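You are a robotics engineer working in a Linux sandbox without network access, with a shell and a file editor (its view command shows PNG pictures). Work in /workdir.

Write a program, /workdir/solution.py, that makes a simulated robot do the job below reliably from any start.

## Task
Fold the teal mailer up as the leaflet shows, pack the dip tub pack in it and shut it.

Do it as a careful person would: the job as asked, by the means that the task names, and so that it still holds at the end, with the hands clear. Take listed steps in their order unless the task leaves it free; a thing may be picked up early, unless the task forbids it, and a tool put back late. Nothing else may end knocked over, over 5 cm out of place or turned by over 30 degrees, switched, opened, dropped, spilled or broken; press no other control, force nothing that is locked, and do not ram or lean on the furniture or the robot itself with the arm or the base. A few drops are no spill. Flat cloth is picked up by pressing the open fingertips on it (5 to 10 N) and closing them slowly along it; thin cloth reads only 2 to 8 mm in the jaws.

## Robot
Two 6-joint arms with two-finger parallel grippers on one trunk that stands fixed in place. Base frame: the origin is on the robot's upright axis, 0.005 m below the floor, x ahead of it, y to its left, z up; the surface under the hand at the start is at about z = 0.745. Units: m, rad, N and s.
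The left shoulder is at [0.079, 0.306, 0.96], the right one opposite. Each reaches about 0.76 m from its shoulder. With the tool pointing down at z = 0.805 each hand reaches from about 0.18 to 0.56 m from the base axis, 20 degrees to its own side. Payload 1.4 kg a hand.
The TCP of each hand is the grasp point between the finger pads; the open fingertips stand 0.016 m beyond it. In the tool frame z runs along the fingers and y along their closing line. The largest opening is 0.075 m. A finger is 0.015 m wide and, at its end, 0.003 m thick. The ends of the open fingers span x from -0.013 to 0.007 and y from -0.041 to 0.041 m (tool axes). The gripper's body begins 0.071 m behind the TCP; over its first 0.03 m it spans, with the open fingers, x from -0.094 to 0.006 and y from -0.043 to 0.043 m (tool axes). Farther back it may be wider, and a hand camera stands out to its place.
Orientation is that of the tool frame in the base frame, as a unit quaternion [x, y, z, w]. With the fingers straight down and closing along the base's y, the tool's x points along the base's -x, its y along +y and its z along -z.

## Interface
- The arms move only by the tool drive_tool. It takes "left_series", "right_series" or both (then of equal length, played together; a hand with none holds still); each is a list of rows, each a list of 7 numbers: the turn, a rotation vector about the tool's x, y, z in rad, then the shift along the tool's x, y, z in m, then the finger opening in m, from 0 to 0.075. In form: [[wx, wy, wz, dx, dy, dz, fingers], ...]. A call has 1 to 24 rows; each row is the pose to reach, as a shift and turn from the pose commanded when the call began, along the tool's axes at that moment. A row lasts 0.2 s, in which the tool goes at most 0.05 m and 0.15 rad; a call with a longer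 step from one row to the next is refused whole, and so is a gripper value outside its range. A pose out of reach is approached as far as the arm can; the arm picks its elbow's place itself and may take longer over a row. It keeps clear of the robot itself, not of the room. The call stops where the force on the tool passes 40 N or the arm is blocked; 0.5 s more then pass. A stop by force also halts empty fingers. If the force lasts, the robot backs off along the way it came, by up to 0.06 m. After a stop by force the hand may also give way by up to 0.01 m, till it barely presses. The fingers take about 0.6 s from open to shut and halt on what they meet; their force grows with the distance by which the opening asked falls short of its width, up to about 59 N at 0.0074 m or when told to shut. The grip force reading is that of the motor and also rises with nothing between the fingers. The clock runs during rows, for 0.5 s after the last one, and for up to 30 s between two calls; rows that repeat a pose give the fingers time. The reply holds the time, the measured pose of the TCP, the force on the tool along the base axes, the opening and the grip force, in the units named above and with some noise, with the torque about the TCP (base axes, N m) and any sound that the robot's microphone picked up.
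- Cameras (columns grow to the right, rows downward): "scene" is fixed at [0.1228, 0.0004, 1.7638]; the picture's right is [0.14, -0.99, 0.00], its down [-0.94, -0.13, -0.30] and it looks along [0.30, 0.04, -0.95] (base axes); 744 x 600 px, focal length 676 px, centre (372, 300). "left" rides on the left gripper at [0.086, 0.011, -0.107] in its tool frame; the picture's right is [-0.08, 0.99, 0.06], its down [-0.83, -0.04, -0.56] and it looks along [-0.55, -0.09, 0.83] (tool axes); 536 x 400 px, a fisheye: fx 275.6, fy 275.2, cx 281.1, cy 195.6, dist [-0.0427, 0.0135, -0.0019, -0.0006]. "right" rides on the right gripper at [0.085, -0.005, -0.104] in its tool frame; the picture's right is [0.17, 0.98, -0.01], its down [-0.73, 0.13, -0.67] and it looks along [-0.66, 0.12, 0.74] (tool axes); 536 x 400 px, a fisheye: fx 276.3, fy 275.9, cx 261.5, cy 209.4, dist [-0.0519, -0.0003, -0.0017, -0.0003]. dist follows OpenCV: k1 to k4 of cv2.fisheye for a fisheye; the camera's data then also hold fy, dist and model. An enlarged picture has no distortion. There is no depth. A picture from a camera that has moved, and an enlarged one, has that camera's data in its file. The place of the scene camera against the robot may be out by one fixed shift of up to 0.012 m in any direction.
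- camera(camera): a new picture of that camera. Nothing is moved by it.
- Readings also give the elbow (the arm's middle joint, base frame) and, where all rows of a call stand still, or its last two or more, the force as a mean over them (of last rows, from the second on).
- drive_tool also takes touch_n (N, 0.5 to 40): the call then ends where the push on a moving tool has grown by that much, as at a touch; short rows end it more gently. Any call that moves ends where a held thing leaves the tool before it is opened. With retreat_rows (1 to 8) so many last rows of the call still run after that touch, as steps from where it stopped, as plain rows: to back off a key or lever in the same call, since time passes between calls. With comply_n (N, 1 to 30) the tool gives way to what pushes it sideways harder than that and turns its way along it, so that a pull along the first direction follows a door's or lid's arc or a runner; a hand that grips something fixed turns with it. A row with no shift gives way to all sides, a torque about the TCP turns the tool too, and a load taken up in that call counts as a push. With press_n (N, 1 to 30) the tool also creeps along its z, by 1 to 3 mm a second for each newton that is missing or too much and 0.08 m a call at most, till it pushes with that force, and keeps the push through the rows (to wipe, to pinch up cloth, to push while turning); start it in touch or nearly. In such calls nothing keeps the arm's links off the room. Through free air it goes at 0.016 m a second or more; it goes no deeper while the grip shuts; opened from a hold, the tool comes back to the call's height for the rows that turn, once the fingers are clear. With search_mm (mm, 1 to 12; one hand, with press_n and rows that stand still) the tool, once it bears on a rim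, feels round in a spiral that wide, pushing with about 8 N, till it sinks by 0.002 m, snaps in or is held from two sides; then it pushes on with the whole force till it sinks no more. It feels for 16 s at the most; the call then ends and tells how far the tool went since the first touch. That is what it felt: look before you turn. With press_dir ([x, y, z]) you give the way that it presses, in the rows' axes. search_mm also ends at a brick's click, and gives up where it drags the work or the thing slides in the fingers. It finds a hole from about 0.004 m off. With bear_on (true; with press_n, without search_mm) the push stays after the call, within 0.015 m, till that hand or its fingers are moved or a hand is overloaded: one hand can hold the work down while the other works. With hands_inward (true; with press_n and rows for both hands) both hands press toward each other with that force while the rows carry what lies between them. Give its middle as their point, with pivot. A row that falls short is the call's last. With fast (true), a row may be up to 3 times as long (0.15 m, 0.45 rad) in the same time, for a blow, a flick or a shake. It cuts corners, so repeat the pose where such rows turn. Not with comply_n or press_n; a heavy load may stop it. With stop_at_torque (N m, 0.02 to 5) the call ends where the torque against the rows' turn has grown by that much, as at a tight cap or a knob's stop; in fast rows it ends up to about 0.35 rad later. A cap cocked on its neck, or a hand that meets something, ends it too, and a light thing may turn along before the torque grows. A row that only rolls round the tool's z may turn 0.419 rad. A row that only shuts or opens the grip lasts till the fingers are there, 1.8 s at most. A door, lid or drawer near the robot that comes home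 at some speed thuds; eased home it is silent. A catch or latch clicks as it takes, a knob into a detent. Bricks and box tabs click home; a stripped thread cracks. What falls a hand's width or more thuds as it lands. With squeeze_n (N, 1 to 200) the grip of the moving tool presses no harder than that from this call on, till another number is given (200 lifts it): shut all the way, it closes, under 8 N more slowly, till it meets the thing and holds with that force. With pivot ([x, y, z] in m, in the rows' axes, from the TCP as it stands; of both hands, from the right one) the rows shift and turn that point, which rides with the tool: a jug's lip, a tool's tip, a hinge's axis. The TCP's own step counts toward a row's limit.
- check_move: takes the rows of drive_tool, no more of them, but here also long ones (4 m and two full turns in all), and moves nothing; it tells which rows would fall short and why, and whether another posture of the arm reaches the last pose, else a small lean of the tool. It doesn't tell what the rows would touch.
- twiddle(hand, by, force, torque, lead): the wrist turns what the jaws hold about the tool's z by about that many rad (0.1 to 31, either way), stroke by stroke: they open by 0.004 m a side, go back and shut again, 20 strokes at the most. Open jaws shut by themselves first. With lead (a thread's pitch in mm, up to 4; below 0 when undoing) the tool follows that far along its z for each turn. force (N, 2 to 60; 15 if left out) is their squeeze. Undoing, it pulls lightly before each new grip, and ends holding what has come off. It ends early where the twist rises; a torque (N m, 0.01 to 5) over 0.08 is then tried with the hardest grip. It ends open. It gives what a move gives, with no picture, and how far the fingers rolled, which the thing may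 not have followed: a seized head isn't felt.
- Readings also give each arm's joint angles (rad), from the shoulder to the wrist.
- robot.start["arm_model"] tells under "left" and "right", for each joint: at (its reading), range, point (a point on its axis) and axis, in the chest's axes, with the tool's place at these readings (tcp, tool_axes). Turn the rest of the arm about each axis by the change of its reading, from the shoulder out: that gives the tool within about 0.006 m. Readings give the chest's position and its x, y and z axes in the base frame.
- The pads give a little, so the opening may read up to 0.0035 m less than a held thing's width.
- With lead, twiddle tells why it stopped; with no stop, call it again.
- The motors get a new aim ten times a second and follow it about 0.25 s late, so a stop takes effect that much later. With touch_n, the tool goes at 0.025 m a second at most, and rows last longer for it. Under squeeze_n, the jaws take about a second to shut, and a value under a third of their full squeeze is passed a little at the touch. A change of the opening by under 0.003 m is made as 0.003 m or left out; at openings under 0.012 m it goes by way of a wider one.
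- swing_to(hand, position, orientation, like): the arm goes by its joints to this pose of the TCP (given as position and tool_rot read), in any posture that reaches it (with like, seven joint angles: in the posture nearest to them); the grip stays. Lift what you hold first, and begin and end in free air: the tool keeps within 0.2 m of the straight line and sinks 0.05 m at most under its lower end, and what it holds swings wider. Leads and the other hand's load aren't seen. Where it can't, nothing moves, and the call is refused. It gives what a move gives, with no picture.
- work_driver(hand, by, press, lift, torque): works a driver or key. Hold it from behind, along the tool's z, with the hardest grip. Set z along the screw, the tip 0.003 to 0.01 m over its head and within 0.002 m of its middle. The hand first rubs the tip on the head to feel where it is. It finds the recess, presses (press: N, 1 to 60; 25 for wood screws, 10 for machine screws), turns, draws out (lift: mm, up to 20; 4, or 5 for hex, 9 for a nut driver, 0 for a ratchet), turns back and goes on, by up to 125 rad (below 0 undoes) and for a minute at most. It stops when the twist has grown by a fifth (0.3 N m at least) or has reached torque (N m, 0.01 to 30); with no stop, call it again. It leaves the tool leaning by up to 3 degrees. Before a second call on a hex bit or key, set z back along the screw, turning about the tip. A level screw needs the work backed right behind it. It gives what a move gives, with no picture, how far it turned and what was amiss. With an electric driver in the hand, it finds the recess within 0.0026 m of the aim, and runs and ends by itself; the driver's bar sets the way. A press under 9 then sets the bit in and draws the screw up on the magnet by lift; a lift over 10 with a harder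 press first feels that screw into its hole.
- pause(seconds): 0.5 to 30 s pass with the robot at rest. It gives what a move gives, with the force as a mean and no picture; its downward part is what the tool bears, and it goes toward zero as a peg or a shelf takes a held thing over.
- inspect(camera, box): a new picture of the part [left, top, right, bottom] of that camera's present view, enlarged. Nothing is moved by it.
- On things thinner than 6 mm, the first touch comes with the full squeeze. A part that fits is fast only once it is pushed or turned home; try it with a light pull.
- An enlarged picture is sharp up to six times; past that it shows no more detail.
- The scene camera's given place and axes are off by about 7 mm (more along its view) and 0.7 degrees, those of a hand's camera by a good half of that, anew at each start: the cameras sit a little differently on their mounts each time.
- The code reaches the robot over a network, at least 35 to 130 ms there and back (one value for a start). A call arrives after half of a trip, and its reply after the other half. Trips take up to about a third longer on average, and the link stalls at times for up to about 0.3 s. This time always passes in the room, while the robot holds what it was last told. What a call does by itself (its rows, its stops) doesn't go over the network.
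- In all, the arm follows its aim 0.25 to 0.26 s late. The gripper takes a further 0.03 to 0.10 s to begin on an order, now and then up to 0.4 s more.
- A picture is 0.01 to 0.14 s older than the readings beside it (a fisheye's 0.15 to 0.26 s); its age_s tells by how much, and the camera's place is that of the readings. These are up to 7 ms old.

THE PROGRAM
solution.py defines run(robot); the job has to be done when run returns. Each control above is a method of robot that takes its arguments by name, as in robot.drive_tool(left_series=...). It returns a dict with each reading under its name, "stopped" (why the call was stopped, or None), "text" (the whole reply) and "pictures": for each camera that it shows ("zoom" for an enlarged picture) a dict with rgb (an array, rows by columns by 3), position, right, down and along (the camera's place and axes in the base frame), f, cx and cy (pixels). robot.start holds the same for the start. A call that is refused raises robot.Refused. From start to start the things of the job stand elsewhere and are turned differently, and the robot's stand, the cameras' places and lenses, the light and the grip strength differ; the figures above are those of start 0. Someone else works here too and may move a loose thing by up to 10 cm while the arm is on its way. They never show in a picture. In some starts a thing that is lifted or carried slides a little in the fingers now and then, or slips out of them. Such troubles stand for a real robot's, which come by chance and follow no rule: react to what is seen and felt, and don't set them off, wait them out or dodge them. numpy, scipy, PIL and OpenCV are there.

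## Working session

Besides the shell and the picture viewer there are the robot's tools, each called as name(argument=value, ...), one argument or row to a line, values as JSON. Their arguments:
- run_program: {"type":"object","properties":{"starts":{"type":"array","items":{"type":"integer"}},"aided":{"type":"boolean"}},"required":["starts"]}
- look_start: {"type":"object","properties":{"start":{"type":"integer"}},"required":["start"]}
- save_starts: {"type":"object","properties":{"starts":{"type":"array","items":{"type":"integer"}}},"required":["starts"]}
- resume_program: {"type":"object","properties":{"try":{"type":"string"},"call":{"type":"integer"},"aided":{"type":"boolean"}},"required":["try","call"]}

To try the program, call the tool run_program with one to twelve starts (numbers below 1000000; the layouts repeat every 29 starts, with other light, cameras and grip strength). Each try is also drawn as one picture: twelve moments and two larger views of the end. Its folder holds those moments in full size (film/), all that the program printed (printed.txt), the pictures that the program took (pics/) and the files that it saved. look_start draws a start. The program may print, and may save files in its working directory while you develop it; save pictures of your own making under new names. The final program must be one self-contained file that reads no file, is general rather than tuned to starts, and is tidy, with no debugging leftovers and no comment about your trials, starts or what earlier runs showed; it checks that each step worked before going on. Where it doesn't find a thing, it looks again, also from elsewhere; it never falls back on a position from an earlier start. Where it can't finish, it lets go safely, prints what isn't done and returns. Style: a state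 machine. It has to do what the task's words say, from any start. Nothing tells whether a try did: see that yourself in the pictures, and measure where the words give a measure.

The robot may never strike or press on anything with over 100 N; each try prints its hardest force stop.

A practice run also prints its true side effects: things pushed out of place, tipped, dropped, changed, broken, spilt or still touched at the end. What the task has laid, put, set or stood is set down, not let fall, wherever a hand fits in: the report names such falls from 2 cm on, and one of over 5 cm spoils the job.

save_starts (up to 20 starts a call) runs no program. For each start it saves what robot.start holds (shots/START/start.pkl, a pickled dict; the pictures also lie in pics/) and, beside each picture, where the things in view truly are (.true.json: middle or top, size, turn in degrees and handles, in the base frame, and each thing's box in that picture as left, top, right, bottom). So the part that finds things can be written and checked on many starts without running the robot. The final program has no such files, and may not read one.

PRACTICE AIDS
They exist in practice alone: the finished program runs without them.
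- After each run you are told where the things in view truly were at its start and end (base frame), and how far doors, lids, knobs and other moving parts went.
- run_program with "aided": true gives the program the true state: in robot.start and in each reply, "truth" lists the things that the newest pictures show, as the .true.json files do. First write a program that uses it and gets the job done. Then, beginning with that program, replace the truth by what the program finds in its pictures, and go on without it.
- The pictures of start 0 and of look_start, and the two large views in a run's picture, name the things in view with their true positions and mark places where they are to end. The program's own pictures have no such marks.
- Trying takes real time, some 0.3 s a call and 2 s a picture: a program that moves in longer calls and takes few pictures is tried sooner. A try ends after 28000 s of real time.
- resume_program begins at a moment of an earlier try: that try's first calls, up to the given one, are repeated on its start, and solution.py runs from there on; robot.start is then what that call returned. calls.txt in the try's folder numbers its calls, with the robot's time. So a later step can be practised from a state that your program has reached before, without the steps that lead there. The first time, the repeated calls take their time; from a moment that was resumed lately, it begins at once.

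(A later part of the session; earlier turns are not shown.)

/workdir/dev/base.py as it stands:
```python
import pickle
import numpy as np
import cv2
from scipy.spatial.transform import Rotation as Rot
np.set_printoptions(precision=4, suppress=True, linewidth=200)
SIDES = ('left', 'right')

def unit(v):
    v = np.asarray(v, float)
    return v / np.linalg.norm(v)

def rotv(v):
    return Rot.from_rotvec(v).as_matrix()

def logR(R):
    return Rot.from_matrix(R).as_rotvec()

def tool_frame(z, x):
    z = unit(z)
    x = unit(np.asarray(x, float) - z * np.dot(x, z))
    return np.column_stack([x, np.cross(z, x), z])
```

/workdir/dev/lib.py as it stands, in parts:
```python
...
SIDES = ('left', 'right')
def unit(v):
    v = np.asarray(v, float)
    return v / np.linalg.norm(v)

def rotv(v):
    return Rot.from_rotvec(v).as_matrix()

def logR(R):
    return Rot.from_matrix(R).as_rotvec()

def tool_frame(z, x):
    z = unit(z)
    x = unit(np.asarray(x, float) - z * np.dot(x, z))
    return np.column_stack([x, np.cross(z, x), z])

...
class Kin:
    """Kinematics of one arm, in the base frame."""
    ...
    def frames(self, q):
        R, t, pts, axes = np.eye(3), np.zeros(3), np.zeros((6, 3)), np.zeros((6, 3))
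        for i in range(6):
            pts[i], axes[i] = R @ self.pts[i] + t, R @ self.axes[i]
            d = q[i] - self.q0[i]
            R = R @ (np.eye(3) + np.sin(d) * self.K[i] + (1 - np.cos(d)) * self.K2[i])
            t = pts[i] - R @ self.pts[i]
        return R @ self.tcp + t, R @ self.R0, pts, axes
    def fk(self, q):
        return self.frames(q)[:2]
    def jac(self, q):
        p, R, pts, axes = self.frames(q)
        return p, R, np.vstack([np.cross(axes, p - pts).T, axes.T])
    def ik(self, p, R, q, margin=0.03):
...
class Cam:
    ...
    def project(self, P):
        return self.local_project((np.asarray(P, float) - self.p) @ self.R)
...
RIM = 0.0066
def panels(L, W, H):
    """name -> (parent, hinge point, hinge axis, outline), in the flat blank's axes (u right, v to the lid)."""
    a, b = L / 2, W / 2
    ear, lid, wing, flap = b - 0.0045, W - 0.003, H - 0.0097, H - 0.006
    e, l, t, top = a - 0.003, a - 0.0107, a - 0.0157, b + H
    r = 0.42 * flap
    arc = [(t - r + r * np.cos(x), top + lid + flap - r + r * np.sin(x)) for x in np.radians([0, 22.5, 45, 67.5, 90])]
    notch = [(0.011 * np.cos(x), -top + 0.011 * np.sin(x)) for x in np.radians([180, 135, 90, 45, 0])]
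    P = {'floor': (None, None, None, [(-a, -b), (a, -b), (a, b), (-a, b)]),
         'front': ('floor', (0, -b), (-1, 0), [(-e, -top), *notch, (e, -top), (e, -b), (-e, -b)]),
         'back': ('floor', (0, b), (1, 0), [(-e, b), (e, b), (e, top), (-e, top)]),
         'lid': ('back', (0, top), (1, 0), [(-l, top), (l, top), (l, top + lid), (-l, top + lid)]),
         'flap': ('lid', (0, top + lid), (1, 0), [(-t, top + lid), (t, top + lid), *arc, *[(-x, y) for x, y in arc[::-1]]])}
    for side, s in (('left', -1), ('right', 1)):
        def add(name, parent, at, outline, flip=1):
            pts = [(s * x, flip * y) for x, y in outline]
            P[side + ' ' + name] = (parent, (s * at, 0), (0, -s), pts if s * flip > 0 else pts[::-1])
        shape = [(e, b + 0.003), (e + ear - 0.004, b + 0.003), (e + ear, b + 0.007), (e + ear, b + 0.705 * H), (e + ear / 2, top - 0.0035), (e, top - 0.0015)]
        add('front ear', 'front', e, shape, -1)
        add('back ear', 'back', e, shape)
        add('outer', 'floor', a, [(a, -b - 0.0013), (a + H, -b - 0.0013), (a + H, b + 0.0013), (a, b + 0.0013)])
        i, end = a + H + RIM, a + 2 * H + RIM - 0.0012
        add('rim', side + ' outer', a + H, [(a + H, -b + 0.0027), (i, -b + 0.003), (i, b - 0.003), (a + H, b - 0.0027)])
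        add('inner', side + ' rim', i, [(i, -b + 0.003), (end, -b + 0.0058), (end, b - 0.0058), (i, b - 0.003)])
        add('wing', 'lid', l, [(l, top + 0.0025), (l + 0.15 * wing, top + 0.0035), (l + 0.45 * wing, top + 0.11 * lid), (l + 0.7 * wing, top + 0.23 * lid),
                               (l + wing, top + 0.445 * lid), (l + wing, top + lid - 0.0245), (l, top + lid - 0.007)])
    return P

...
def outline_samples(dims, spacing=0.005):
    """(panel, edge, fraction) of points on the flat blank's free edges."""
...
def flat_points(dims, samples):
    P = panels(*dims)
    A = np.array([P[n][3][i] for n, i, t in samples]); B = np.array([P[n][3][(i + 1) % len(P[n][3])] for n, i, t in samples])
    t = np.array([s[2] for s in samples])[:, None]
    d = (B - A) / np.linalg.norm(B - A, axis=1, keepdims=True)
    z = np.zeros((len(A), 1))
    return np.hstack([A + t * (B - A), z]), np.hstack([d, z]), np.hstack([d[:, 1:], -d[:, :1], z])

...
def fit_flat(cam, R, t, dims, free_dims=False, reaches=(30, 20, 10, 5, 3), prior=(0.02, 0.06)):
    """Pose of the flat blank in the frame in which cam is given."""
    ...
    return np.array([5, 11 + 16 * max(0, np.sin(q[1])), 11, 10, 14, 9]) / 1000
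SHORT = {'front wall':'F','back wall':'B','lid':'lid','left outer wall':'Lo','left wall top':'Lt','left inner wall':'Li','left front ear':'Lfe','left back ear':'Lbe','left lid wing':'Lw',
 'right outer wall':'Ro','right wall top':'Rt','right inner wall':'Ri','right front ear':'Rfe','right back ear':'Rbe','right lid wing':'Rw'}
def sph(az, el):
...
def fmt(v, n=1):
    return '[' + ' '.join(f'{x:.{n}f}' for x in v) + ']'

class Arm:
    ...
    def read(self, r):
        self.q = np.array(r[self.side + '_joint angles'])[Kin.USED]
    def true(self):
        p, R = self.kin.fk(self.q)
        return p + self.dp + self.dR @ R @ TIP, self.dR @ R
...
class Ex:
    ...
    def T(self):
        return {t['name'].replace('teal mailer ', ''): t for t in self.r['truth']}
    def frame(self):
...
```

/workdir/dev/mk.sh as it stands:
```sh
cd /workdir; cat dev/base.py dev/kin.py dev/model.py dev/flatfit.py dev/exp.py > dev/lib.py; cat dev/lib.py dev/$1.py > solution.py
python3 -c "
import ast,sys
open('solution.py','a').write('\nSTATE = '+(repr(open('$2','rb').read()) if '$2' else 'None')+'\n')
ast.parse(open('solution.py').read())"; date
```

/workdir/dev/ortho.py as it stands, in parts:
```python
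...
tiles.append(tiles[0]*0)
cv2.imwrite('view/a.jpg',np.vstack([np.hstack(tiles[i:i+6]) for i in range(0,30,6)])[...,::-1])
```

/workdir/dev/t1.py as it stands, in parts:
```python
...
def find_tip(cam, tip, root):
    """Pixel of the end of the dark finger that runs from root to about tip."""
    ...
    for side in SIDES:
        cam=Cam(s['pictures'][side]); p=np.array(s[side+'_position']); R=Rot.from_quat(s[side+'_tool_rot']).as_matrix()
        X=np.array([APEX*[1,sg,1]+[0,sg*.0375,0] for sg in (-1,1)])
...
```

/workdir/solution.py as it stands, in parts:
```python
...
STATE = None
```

```bash
cd /workdir && cat > dev/t2.py <<'EOF'
import sys; sys.path.insert(0,'dev')
from lib import *
exec(open('dev/t1.py').read().split('out=[]')[0])
APEX=np.array([.0052,.0015,.0152])
res={}
for n in (1,24,11):
    D=pickle.load(open(f'runs/027_start{n}/log.pkl','rb')); T={t['name'].replace('teal mailer ',''):t for t in D['start']['truth']}
    m=T['teal mailer']; c=np.array(m['centre'])
    d=np.array(T['right wall top']['centre'])-T['left wall top']['centre']; Rm=rotv([0,0,np.arctan2(d[1],d[0])])
    L,W=m['size'][:2]; H=(np.linalg.norm(d)-L-RIM)/2
    for side in SIDES:
        k=Kin(D['start'],side); E=[e for e in D['log'] if e['side']==side]; ds=[]
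        for e in E:
            cam=Cam(e['pic']); q=np.array(e['r'][side+'_joint angles'])[Kin.USED]
            p=np.array(e['r'][side+'_position']); R=Rot.from_quat(e['r'][side+'_tool_rot']).as_matrix()
            X=np.array([APEX*[1,sg,1]+[0,sg*.0375,0] for sg in (-1,1)])
            uv=np.array([find_tip(cam,cam.project(p+R@x),cam.project(p+R@(x+[-.004,.002*np.sign(x[1]),-.012])))[0] for x in X])
            ds.append(least_squares(lambda d:(cam.project(p+(X+d)@R.T)-uv).ravel(),np.zeros(3)).x)
            e.update(cam=cam,q=q,p=p,R=R)
        dm=np.median(ds,0); print(n,side,(L,W,round(H,4)),dm*1000,np.median(np.abs(ds-dm),0)*1000)
        out=[]; off=np.zeros(6)
        for it in range(2):
          out=[]
          for e in E:
            cam=Cam(e['pic']); p,R=e['p'],e['R']; cp,cR=R.T@(cam.p-p)-dm,R.T@cam.R
            q=k.ik(p,R,e['q'],0)[0]
            p1,R1=k.fk(q+off); cam.p,cam.R=p1+R1@cp,R1@cR
            Rf,tf,_,cnt,med=fit_flat(cam,Rm,c,(L,W,H),reaches=(30,20,10,5,3)[it*2:])
            A=Rm@Rf.T; pt,Rt=c+A@(p1-tf),A@R1
            qt=k.ik(pt,Rt,q,-.2)[0]
            out.append(np.r_[q,qt-q,cnt,med,pt-p])
          out=np.array(out); off=np.median(out[:,6:12],0)
        res[n,side]=(k,out)
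        print('  off',(off*1000).round(0),'sd',(out[:,6:12].std(0)*1000).round(1),'n',out[:,12].min(),'med',np.sort(out[:,13])[[8,-2,-1]].round(2),'dp',(out[:,14:].mean(0)*1000).round(1),(out[:,14:].std(0)*1000).round(1))
pickle.dump(res,open('view/cal.pkl','wb'))
EOF
time python3 dev/t2.py
```

```text
1 left (0.192, 0.102, np.float64(0.0539)) [ 0.1284 -4.3866 -2.208 ] [0.1101 0.1271 0.2032]
  off [-13. -12.  16.  -7. -17.  26.] sd [3.9 3.4 5.9 6.7 5.8 9.3] n 145.0 med [0.2  0.24 0.24] dp [-1.4  1.5  0.7] [1.6 1.2 1.3]
1 right (0.192, 0.102, np.float64(0.0539)) [-0.4112 -2.4344  0.3524] [0.151  0.1064 0.1796]
  off [ 13.  -8.  14. -23.  24. -31.] sd [3.2 5.8 5.8 5.9 4.1 4.6] n 109.0 med [0.19 0.21 0.22] dp [ 0.4  0.6 -1.1] [1.5 1.1 1. ]
24 left (0.207, 0.115, np.float64(0.0583)) [-3.2741  1.4524  1.314 ] [0.291  0.197  0.0975]
  off [-10.  13. -16.  25.   8.  18.] sd [ 3.8  4.1 11.   8.7  6.5  6. ] n 146.0 med [0.19 0.25 0.25] dp [ 1.   4.3 -2.1] [1.4 1.4 1.7]
24 right (0.207, 0.115, np.float64(0.0583)) [-2.315   3.3584 -2.8422] [0.1635 0.1371 0.1978]
  off [  4.  16. -21.  29.  22. -47.] sd [4.6 5.6 9.5 8.9 5.7 6. ] n 102.0 med [0.17 0.21 0.25] dp [ 1.6 -3.1 -1.8] [1.3 1.7 1.4]
11 left (0.202, 0.11, np.float64(0.0648)) [-2.5648  2.3159  3.6689] [0.1992 0.1174 0.1794]
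  off [-18.  22. -21.  32.   2.  14.] sd [10.9  4.5  7.6  8.9  5.3 12.6] n 101.0 med [0.2  0.24 0.28] dp [ 1.8  5.3 -1.8] [1.7 3.8 1.8]
11 right (0.202, 0.11, np.float64(0.0648)) [-6.2359  2.1886  5.2688] [0.2455 0.2889 0.1301]
  off [  5.  23. -35.  51.  60.  23.] sd [ 5.  15.4 33.6 21.   6.4  7.2] n 116.0 med [0.17 0.25 0.26] dp [ 3.5 -6.7 -2.1] [2.9 1.9 3.3]
real	0m20.663s
user	0m19.908s
sys	0m0.918s
```

```bash
cd /workdir && cat > dev/t3.py <<'EOF'
import sys; sys.path.insert(0,'dev')
from lib import *
res=pickle.load(open('view/cal.pkl','rb'))
def grav(k,q):
    p,R,pts,ax=k.frames(q)
    ms=[(1.3,(pts[1]+pts[2])/2*.4+.6*pts[2],2),(1.0,(pts[2]+pts[3])/2,3),(.45,pts[4],4),(.4,pts[5],5),(.7,p+R@[-.035,0,-.1],6)]
    return np.array([sum(ax[i]@np.cross(x-pts[i],[0,0,-9.81*m]) for m,x,n in ms if i<n) for i in range(6)])
for key,(k,out) in res.items():
    line=f'{key} '
    for mode in ('const','grav','back','all'):
        A=[];y=[]
        for i,o in enumerate(out):
            q=o[:6]; p,R,J=k.jac(q); pt,Rt=k.fk(q+o[6:12]); g=grav(k,q)
            way=np.sign(q-out[i-1][:6])*(i>0)
            B=[np.eye(6)*.03]
            if mode in('grav','all'): B.append(np.diag(g*[0,.002,.002,.008,.008,.008]))
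            if mode in('back','all'): B.append(np.diag(np.where(np.abs(g)>.05,np.sign(g),-way))*.003)
            M=np.hstack([J@np.hstack(B),np.vstack([np.eye(3)*.0007,np.zeros((3,3))])])
            w=1/np.array([.001]*3+[.005]*3)
            A.append(M*w[:,None]); y.append(np.r_[pt-p,logR(Rt@R.T)]*w)
        A=np.array(A);y=np.array(y); errs=[]
        for i in range(len(A)):
            m=np.arange(len(A))!=i; a=A[m].reshape(-1,A.shape[2]); x=np.linalg.solve(a.T@a+np.eye(a.shape[1]),a.T@y[m].ravel())
            errs.append(A[i]@x-y[i])
        errs=np.array(errs); line+=f'{mode} {fmt(np.sqrt((errs[:,:3]**2).mean(0)))} r{5*np.sqrt((errs[:,3:]**2).mean()):.1f} | '
    print(line); print('    ',fmt(x[7:12]),fmt(x[12:18]), fmt(np.linalg.norm(errs[:,:3],axis=1)))
EOF
python3 dev/t3.py
```

```text
(1, 'left') const [1.2 1.4 1.0] r6.9 | grav [1.0 1.2 1.0] r6.8 | back [1.3 1.1 1.1] r4.6 | all [0.9 1.0 1.0] r4.9 | 
     [0.2 0.9 1.6 -0.0 0.0] [0.7 -0.0 0.0 -0.0 1.0 1.9] [2.1 1.0 0.5 1.3 1.4 1.5 3.1 1.9 1.2 1.8 0.7 2.1 0.4 1.8 1.7 2.1]
(1, 'right') const [1.0 1.2 1.7] r6.2 | grav [1.1 1.0 1.5] r5.8 | back [0.9 1.0 1.7] r5.5 | all [0.9 0.7 1.5] r5.0 | 
     [0.4 1.2 1.2 -0.4 0.0] [0.9 -0.0 0.0 -0.1 0.9 0.2] [1.3 1.3 1.9 1.1 1.1 1.4 1.0 1.9 1.5 1.3 5.0 2.3 0.8 2.1 1.4 0.8]
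(24, 'left') const [1.1 1.3 1.0] r5.8 | grav [0.9 1.3 0.9] r5.5 | back [1.1 1.0 0.9] r4.1 | all [0.9 1.0 0.9] r4.1 | 
     [-0.2 -0.0 0.7 0.5 0.0] [0.8 0.0 -0.0 0.1 0.9 1.6] [0.4 1.9 1.1 1.9 2.3 1.5 1.4 1.0 1.4 0.8 2.0 0.7 1.4 1.4 2.8 1.8]
(24, 'right') const [1.0 1.7 1.5] r6.2 | grav [1.1 1.6 1.4] r5.4 | back [1.2 1.1 1.5] r5.7 | all [1.3 1.0 1.4] r4.8 | 
     [-0.1 -1.4 1.4 -0.6 0.1] [0.9 0.0 -0.0 0.0 0.9 0.9] [2.7 2.6 1.8 2.2 0.4 1.1 2.8 1.9 1.1 1.1 4.3 0.8 1.2 2.9 2.1 1.7]
(11, 'left') const [1.5 2.5 1.0] r6.3 | grav [1.0 2.5 1.0] r6.5 | back [1.4 2.5 1.1] r4.6 | all [1.2 2.5 1.0] r4.8 | 
     [-0.1 1.2 1.0 -1.0 0.0] [1.3 0.0 -0.1 0.4 0.8 1.6] [3.3 2.3 2.3 2.2 4.3 2.0 3.0 5.0 3.6 1.5 1.7 1.2 3.2 2.0 1.9 4.2]
(11, 'right') const [1.7 1.9 0.9] r5.6 | grav [1.7 2.0 0.9] r5.5 | back [1.3 2.0 0.9] r5.5 | all [1.4 1.9 0.9] r5.2 | 
     [-0.3 0.5 1.2 -0.3 -0.1] [0.9 0.1 -0.1 0.1 0.5 1.0] [3.6 2.4 0.8 4.5 2.7 1.3 3.0 2.4 2.6 2.1 1.6 2.5 1.8 1.0 2.5 2.7]
```

```bash
cd /workdir
cat > dev/t4.py <<'EOF'
import sys,json,glob; sys.path.insert(0,'dev')
from lib import *
rows=[]
for n in range(29):
    T={}
    for f in glob.glob(f'shots/{n}/pics/*.true.json'):
        d=json.load(open(f)); T.update({t['name'].replace('teal mailer ',''):t for t in (d if isinstance(d,list) else d['things'])})
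    m=T['teal mailer']; c=np.array(m['centre']); L,W=m['size'][:2]; Rm=rotv([0,0,np.radians(m['yaw'])])
    def loc(name,key):
        v=[np.abs(Rm.T@(np.array(T[k][key]).reshape(3)-c)) for k in (name,'left '+name,'right '+name) if k in T and key in T[k]]
        return np.mean(v,0)*1000 if v else np.full(3,np.nan)
    a,b=L*500,W*500; H=loc('wall top','pivot')[0]-a
    rows.append([n,2*a,2*b,H,loc('inner wall','pivot')[0]-a-H,2*(loc('inner wall','centre')[0]-loc('inner wall','pivot')[0]),2*(loc('front ear','centre')[0]+loc('back ear','centre')[0])/2-2*(a-3),a-loc('lid wing','pivot')[0],2*(loc('lid wing','centre')[0]-loc('lid wing','pivot')[0]),loc('lid','pivot')[1]-b,2*(loc('lid','centre')[1]-loc('lid','pivot')[1]),2*(loc('tuck flap','centre')[1]-loc('tuck flap','pivot')[1]),*(np.array(T['dip tub pack']['size'])*1000 if 'dip tub pack' in T else [0]*3)])
np.set_printoptions(precision=0); print('n L W H rim inner ear a-l wing back lid flap pack'); print(np.array(rows)[np.argsort(np.array(rows)[:,3])][::2])
D=pickle.load(open('runs/027_start11/log.pkl','rb')); cam=Cam(D['scene']); dims=(.202,.110,.0648)
tiles=[]
for e in (D['log'][3],D['log'][20]):
    cam=Cam(e['pic']); R,t,d,_,_=fit_flat(cam,rotv([0,0,np.radians(-88.5)]),np.array([.269,.107,.732]),dims)
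    im=cv2.resize(cam.rgb,None,fx=1.5,fy=1.5,interpolation=cv2.INTER_CUBIC)
    for q in cam.project(flat_points(dims,outline_samples(dims))[0]@R.T+t): cv2.circle(im,tuple(int(x) for x in (q+.5)*1.5),1,(255,255,0),-1)
    tiles.append(im)
cv2.imwrite('view/a.jpg',np.hstack(tiles)[...,::-1])
EOF
python3 dev/t4.py
```

```text
n L W H rim inner ear a-l wing back lid flap pack
[[  2. 207. 113.  53.   8.  51.  48.  11.  40.  54. 111.  nan 135.  47.  40.]
 [  6. 185. 111.  54.   7.  53.  48.  nan  nan  54. 108.  nan 135.  47.  40.]
 [  1. 192. 102.  54.   6.  54.  44.  12.  38.  54. 100.  nan 135.  47.  40.]
 [  8. 195. 100.  54.   6.  53.  44.  12.  38.  nan  nan  nan 135.  47.  40.]
 [ 22. 188. 111.  55.   7.  54.  48.  12.  41.  55. 108.  48. 135.  47.  40.]
 [  4. 201. 117.  55.   7.  55.  51.  12.  41.  nan  nan  nan 135.  47.  40.]
 [ 19. 207. 107.  56.   6.  56.  45.  11.  40.  57. 104.  50. 135.  47.  40.]
 [ 26. 201. 111.  57.   7.  56.  48.  11.  42.  57. 108.  nan 135.  47.  40.]
 [ 10. 197. 111.  57.   7.  57.  48.  11.  43.  nan  nan  nan 135.  47.  40.]
 [  5. 201. 112.  58.   7.  56.  49.  nan  nan  59. 109.  nan 135.  47.  40.]
 [ 20. 190. 112.  58.   7.  57.  49.  nan  nan  58. 109.  nan 135.  47.  40.]
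 [  0. 199. 113.  60.   6.  58.  49.  12.  42.  59. 110.  nan 135.  47.  40.]
 [ 14. 203. 108.  61.   7.  60.  48.  nan  nan  61. 104.  nan 135.  47.  40.]
 [  9. 196. 109.  64.   6.  63.  47.  11.  47.  nan  nan  nan 135.  47.  40.]
 [  3. 201. 114.  65.   7.  64.  50.   9.  47.  65. 112.  nan 135.  47.  40.]]
```

View /workdir/view/a.jpg

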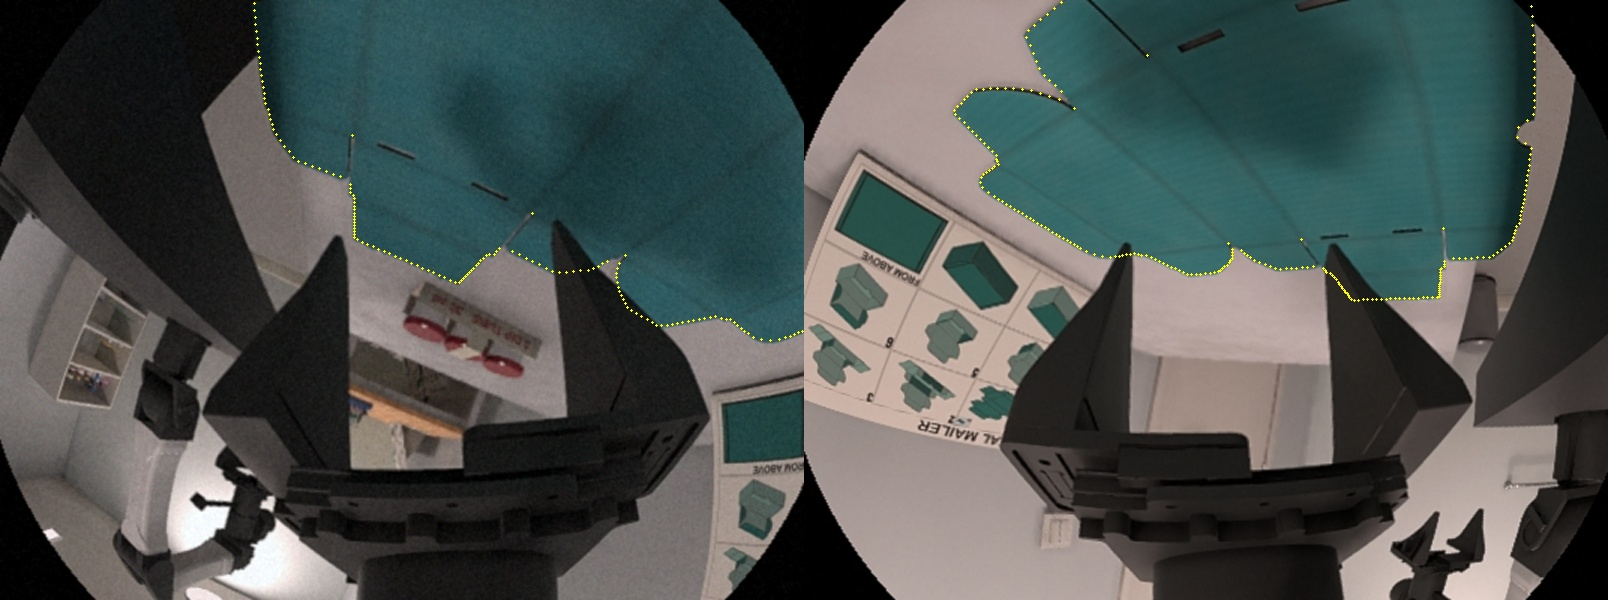

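```bash
cd /workdir && mkdir -p old && cp -r dev old/dev1 && cat > dev/exp.py <<'EOF'

TIP = np.array([0.0, 0, 0.016])
KP = np.array([80, 80, 80, 10, 10, 10.])
BIAS = np.array([0, -2.5, -3, 0, -1, -1.5]) / 1000 * 0
def band(q):
    return np.array([5, 11 + 16 * max(0, np.sin(q[1])), 11, 10, 14, 9]) / 1000
SHORT = {'front wall':'F','back wall':'B','lid':'lid','tuck flap':'flap','left outer wall':'Lo','left wall top':'Lt','left inner wall':'Li','left front ear':'Lfe','left back ear':'Lbe','left lid wing':'Lw',
 'right outer wall':'Ro','right wall top':'Rt','right inner wall':'Ri','right front ear':'Rfe','right back ear':'Rbe','right lid wing':'Rw'}
KNOWN = {0.192: ((.192,.1025,.0538), {'left':[-13,-12,16,-7,-17,26],'right':[13,-8,14,-23,24,-31]}),
         0.207: ((.207,.115,.0583), {'left':[-10,13,-16,25,8,18],'right':[4,16,-21,29,22,-47]}),
         0.202: ((.202,.110,.0648), {'left':[-18,22,-21,32,2,14],'right':[5,23,-35,51,60,23]})}
def sph(az, el):
    """direction for the right hand: az from inward (-u) toward +v, el below the horizontal"""
    az, el = np.radians([az, el])
    return np.array([-np.cos(az) * np.cos(el), np.sin(az) * np.cos(el), -np.sin(el)])
def aim(az, el, roll=0):
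    return tool_frame(sph(az, el), np.cos(np.radians(roll)) * sph(az - 90, 0) + np.sin(np.radians(roll)) * sph(az, el - 90))
def ru(d): return rotv([np.radians(d),0,0])
def rv(d): return rotv([0,np.radians(d),0])
def rw(d): return rotv([0,0,np.radians(d)])
def fmt(v, n=1):
    return '[' + ' '.join(f'{x:.{n}f}' for x in v) + ']'
def P(tip=None, R=None, g=None, F=(0, 0, 0), at=(0, 0, 0)):
    return None if tip is None else np.array(tip, float) - (0 if R is None else R @ np.array(at)), R, g, np.array(F, float)

class Arm:
    def __init__(self, side, r, start, off):
        self.side, self.kin, self.off = side, Kin(start, side), np.array(off) / 1000
        self.read(r)
        self.scale = np.ones(6)
        self.sync(self.q, .075)
    def sync(self, qc, g):
        self.qc = qc.copy(); self.cmd = self.kin.fk(self.qc); self.way = np.sign(qc - self.q)
        self.goal = [*self.true(), g, np.zeros(3)]
    def read(self, r):
        self.q = np.array(r[self.side + '_joint angles'])[Kin.USED]
    def true(self):
        p, R = self.kin.fk(self.q + self.off)
        return p + R @ TIP, R
    def force(self):
        J = self.kin.jac(self.q)[2][:3]
        w = 1 / (KP * band(self.q))
        return np.linalg.lstsq(J.T * w[:, None], KP * (self.qc - self.q - BIAS - self.way * self.scale * band(self.q)) * w, rcond=None)[0]
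    def solve(self, p, R, q):
        qn, e = self.kin.ik(p - R @ TIP, R, q + self.off, 0.03)
        if e > 0.001:
            raise RuntimeError(f'unreachable {self.side} {p} {qn}')
        return qn - self.off
    def commands(self, path):
        q, out = self.q, []
        for qn, g, F in path:
            push = self.kin.jac(qn)[2][:3].T @ F / KP
            dq = qn - q
            moves = (np.abs(dq) > 0.002) | (dq * self.way > 0)
            self.way = np.where(moves, np.sign(dq), self.way)
            q = np.where(moves, qn, q)
            out.append((np.clip(qn + BIAS + self.way * self.scale * band(q) + push, self.kin.lo + 0.01, self.kin.hi - 0.01), g))
        return out

class Ex:
    def __init__(self, robot, state):
        self.robot, self.r, self.log, self.calls = robot, robot.start, [], 0
        if state:
            d, arms = pickle.loads(state); self.__dict__.update(d)
        else:
            self.start = {k: self.r[k] for k in ('arm_model', 'chest axes', 'chest position')}
            self.known = {}; self.see()
            self.dims, self.offs = KNOWN[self.known['teal mailer']['size'][0]]
            self.frame()
        self.arm = {s: Arm(s, self.r, self.start, self.offs[s]) for s in SIDES}
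        if state:
            for s in SIDES: self.arm[s].__dict__.update(arms[s])
        self.data = []
    def call(self, name, **kw):
        self.calls += 1
        return getattr(self.robot, name)(**kw)
    def see(self):
        self.known.update({t['name'].replace('teal mailer ', ''): t for t in self.r.get('truth') or []})
    def ang(self, short):
        return next((t['now'] for n, t in self.known.items() if SHORT.get(n) == short), 0)
    def frame(self):
        T = self.known; m = T['teal mailer']
        self.c, self.Rm = np.array(m['centre']), rotv([0, 0, np.radians(m['yaw'])])
    def M(self, s):
        return self.Rm @ np.diag([1 if s == 'right' else -1, 1, 1])
    def world(self, s, w):
        M = self.M(s); tip, R, g, F = w
        return [None if tip is None else self.c + M @ tip / 1000, None if R is None else tool_frame(M @ R[:, 2], M @ R[:, 0]), None if g is None else g / 1000, M @ F]
    def tip(self, s):
        return self.M(s).T @ (self.arm[s].true()[0] - self.c) * 1000
    def go(self, step=30, joint=False, settle=0, **goals):
        cmds = {}
        for s, ws in goals.items():
            arm = self.arm[s]; cur = arm.goal; path = []; q = arm.q
            for w in (ws if isinstance(ws, list) else [ws]):
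                w = self.world(s, w); w = [cur[i] if w[i] is None else w[i] for i in range(4)]
                r = logR(cur[1].T @ w[1])
                n = int(max(1, np.ceil(np.linalg.norm(w[0] - cur[0]) * 1000 / step), np.ceil(np.linalg.norm(r) / 0.1), np.ceil(np.linalg.norm(w[3] - cur[3]) / 2.5)))
                if joint:
                    q0, q1 = q, arm.solve(w[0], w[1], np.array([.6, .8, 1.3, .8, 1.57, 0]))
                    n = int(np.ceil(max(np.abs(q1 - q0)[:3].sum() / .07, np.abs(q1 - q0).sum() / .13))) + 1
                for t in np.arange(1, n + 1) / n:
                    q = q0 + (q1 - q0) * t if joint else arm.solve(cur[0] + (w[0] - cur[0]) * t, cur[1] @ rotv(r * t), q)
                    path.append((q, cur[2] + (w[2] - cur[2]) * t, cur[3] + (w[3] - cur[3]) * t))
                cur = w
            raw = arm.commands(path); arm.goal = cur; cmds[s] = []; last = arm.qc
            for qc, g in raw:
                (p0, R0), (p1, R1) = arm.kin.fk(last), arm.kin.fk(qc)
                n = int(np.ceil(max(np.linalg.norm(p1 - p0) / .048, np.linalg.norm(logR(R0.T @ R1)) / .145, .1)))
                cmds[s] += [(last + (qc - last) * (i + 1) / n, g) for i in range(n)]; last = qc
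        n = max(map(len, cmds.values())) + 1
        cmds = {s: v + [v[-1]] * (n - len(v)) for s, v in cmds.items()}
        for i in range(0, n, 24):
            a = {}
            for s, v in cmds.items():
                arm = self.arm[s]; p0, R0 = arm.cmd; rows = []
                for q, g in v[i:i + 24]:
                    p, R = arm.cmd = arm.kin.fk(q); arm.qc = q
                    rows.append([*map(float, logR(R0.T @ R)), *map(float, R0.T @ (p - p0)), float(np.clip(g, 0, 0.075))])
                a[s + '_series'] = rows
            chk = self.call('check_move', **a)
            if 'short' in chk['text']:
                raise RuntimeError('CHECK ' + chk['text'][:30] + chk['text'][chk['text'].find('('):][:90] + f' of {n}')
            self.took(self.call('drive_tool', **a, **self.__dict__.pop('extra', {})))
        for s in goals: self.data.append((s, self.arm[s].qc, self.arm[s].q, self.arm[s].way, self.arm[s].goal[3]))
        for _ in range(settle):
            bad = {s: P() for s in goals if np.linalg.norm(self.arm[s].true()[0] - self.arm[s].goal[0]) > 0.001}
            if bad: self.go(**bad)
    def took(self, r):
        self.r = r; self.see()
        for arm in self.arm.values(): arm.read(r)
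        for k, v in r.items():
            if not k.startswith(('left', 'right', 'chest')) and k not in ('stopped', 'text', 'clock', 'truth', 'pictures'): print('  >>', k, v)
        if r['stopped']:
            raise RuntimeError('STOP ' + r['stopped'])
    def park(self):
        for s, g in zip(SIDES, (1, -1)):
            arm = self.arm[s]; p, R = np.array([.2, g * .5, .98]), tool_frame([0, 0, -1], [-.6, -g, 0])
            self.took(self.call('swing_to', hand=s, position=list(map(float, p)), orientation=list(map(float, Rot.from_matrix(R).as_quat()))))
            arm.sync(arm.kin.ik(p, R, arm.q)[0], .075)
    def wait(self, s):
        self.took(self.call('pause', seconds=s))
    def st(self, tag='', sides='lr', names=None):
        T = self.known; m = T['teal mailer']
        out = f"{tag} "
        for s in SIDES:
            if s[0] not in sides: continue
            a = self.arm[s]; M = self.M(s)
            out += f"{s[0]}{fmt(self.tip(s), 0)} e{fmt(M.T @ (a.true()[0] - a.goal[0]) * 1000, 0)} F{fmt(M.T @ a.force(), 0)} "
        out += f"m{fmt(self.Rm.T @ (np.array(m['centre']) - self.c) * 1000, 0)}{m['yaw']:.0f}" + (f"/{m['tilt']} " if m['tilt'] else ' ')
        last = self.__dict__.setdefault('shown', {})
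        for n in sorted(T):
            if 'now' in T[n] and (abs(T[n]['now'] - last.get(n, 0)) > 1.5 or SHORT.get(n) in (names or '').split()):
                last[n] = T[n]['now']; out += f"{SHORT.get(n, n)}={T[n]['now']:.0f} "
        print(out.replace('-0 ', '0 ').replace('-0]', '0]'))
    def pic(self, cam, box=None, tag=''):
        r = self.call('camera', camera=cam) if box is None else self.call('inspect', camera=cam, box=[int(b) for b in box])
        pic = r['pictures'][cam if box is None else 'zoom']
        self.r['truth'] = r.get('truth'); self.see()
        self.log.append(dict(tag=tag, cam=cam, pic=pic, truth=dict(self.known), r={k: v for k, v in self.r.items() if k not in ('pictures', 'text', 'truth')}))
        return Cam(pic)
    def zoom(self, rad=0.2, at=(0, 0.03, 0.03)):
        if not hasattr(self, 'scene'):
            self.pic('scene'); self.scene = {k: v for k, v in self.log.pop()['pic'].items() if k != 'rgb'}
        scene = Cam(self.scene)
        uv = scene.project(self.c + self.Rm @ at); d = rad * scene.f[0] / np.linalg.norm(self.c - scene.p)
        self.pic('scene', np.r_[np.maximum(uv - [d, d * .8], 0), np.minimum(uv + [d, d * .8], [744, 600])])
    def mark(self, name):
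        d = {k: v for k, v in self.__dict__.items() if k not in ('robot', 'r', 'log', 'arm', 'data')}
        pickle.dump((d, {s: {k: v for k, v in a.__dict__.items() if k != 'kin'} for s, a in self.arm.items()}), open(f'mark_{name}.pkl', 'wb'))
        print('MARK', name, self.calls, f"t={self.r['clock']:.0f}")

def run(robot):
    import traceback
    b = Ex(robot, STATE)
    try:
        main(b, b.dims[0] * 500, b.dims[1] * 500, b.dims[2] * 1000)
    except Exception as e:
        tb = [f for f in traceback.extract_tb(e.__traceback__) if f.name not in ('go', 'took', 'solve', 'call') and 'solution' in f.filename]
        print('ERR', repr(e)[:200], tb[-1].name, tb[-1].line[:90]); b.st('err')
    pickle.dump((b.log, b.data), open('log.pkl', 'wb'))
EOF
cat > dev/steps.py <<'EOF'

def drag(b, x, y=0.0, yaw=-90, v=10):
    for it in range(2):
        b.frame()
        if np.hypot(*(b.c[:2]-[x,y]))<.012 and abs(b.known['teal mailer']['yaw']-yaw)<4: break
        R = aim(25,62,-20); u=60
        b.go(joint=True, **{s:P([u,v,90],R,0) for s in SIDES})
        b.go(**{s:[P([u,v,8]),P([u,v,1],F=[0,0,-4])] for s in SIDES})
        c0,R0=b.c,b.Rm
        b.c=np.array([x,y,b.c[2]]); b.Rm=rw(yaw); d=unit(b.c-c0)
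        b.go(step=8,**{s:P([u,v,1],R,F=[0,0,-4]+2*b.M(s).T@d) for s in SIDES}); b.st('drag')
        b.go(**{s:[P(),P([u,v,90])] for s in SIDES})
    b.frame()

def back_wall(b, a, w, H):
    ear=w-4.5; e=a-3
    b.go(left=[P([50,w+20,60],aim(25,55,-60),0),P([50,w+20,8]),P([50,w+20,1],F=[0,0,-10])], right=[P([e+ear+15,w+22,60],ru(12)@aim(0,85),0),P([e+ear+6,w+22,5])])
    b.go(step=3,right=[P([e+ear+8,w+22,-1],F=[0,0,-1]),P([e+ear+3,w+22,-1],F=[-1,0,-1]),P(F=[-3,0,-1])]); b.st('push')
    t0=b.tip('right')
    def A(t,f=3):
        t=np.radians(t); return P(t0+[ear*(np.cos(t)-1),0,ear*np.sin(t)],F=[-f*np.cos(t),0,-f*np.sin(t)])
    for t in (15,30):
        b.go(step=2.5,right=[A(t-10),A(t-5),A(t)]); b.st(f'ear{t}','r')
    b.go(step=8,right=[P([e+ear+20,w+22,25]),P([e+ear+20,w+38,25],aim(0,28))], left=[P(),P([50,w+20,40]),P([-70,-w-H+14,40],aim(25,45,-60))]); b.st('rel','')
    b.go(right=P([e+ear+10,w+38,2]),left=[P([-70,-w-H+14,8]),P([-70,-w-H+14,1],F=[0,0,-10])])
    b.go(step=6,right=P([e+4,w+38,2])); b.st('under'); b.pic('right')
    def B(t,u,r=40):
        k=np.radians(t); return P([u,w+r*np.cos(k)+5*np.sin(k),r*np.sin(k)-3*np.cos(k)])
    b.go(step=5,right=[B(12,e+2),B(20,e-4),B(30,e-12)]); b.st('b30','r')
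    for t in (60,90,120,150):
        b.go(step=6,right=[B(t-15,e-12),B(t,e-12)]); b.st(f'b{t}','r')
    b.zoom(); b.wait(8); b.st('held')
    b.go(step=10,right=[B(t,e-12) for t in (130,110,90,70)]+[B(60,e+60)]); b.st('rel','','B')
EOF
cat > dev/e10.py <<'EOF'
def main(b, a, w, H):
    b.park(); print([fmt((b.arm[s].qc-b.arm[s].q)*1000,0) for s in SIDES])
    drag(b, {192:.34,207:.43,202:.32}[round(2*a)]); b.mark('drag')
    back_wall(b,a,w,H); b.mark('back')
EOF
sed -i 's#cat dev/lib.py dev/\$1.py#cat dev/lib.py dev/steps.py dev/$1.py#' dev/mk.sh; sh dev/mk.sh e10
```

```text
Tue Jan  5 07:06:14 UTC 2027
```

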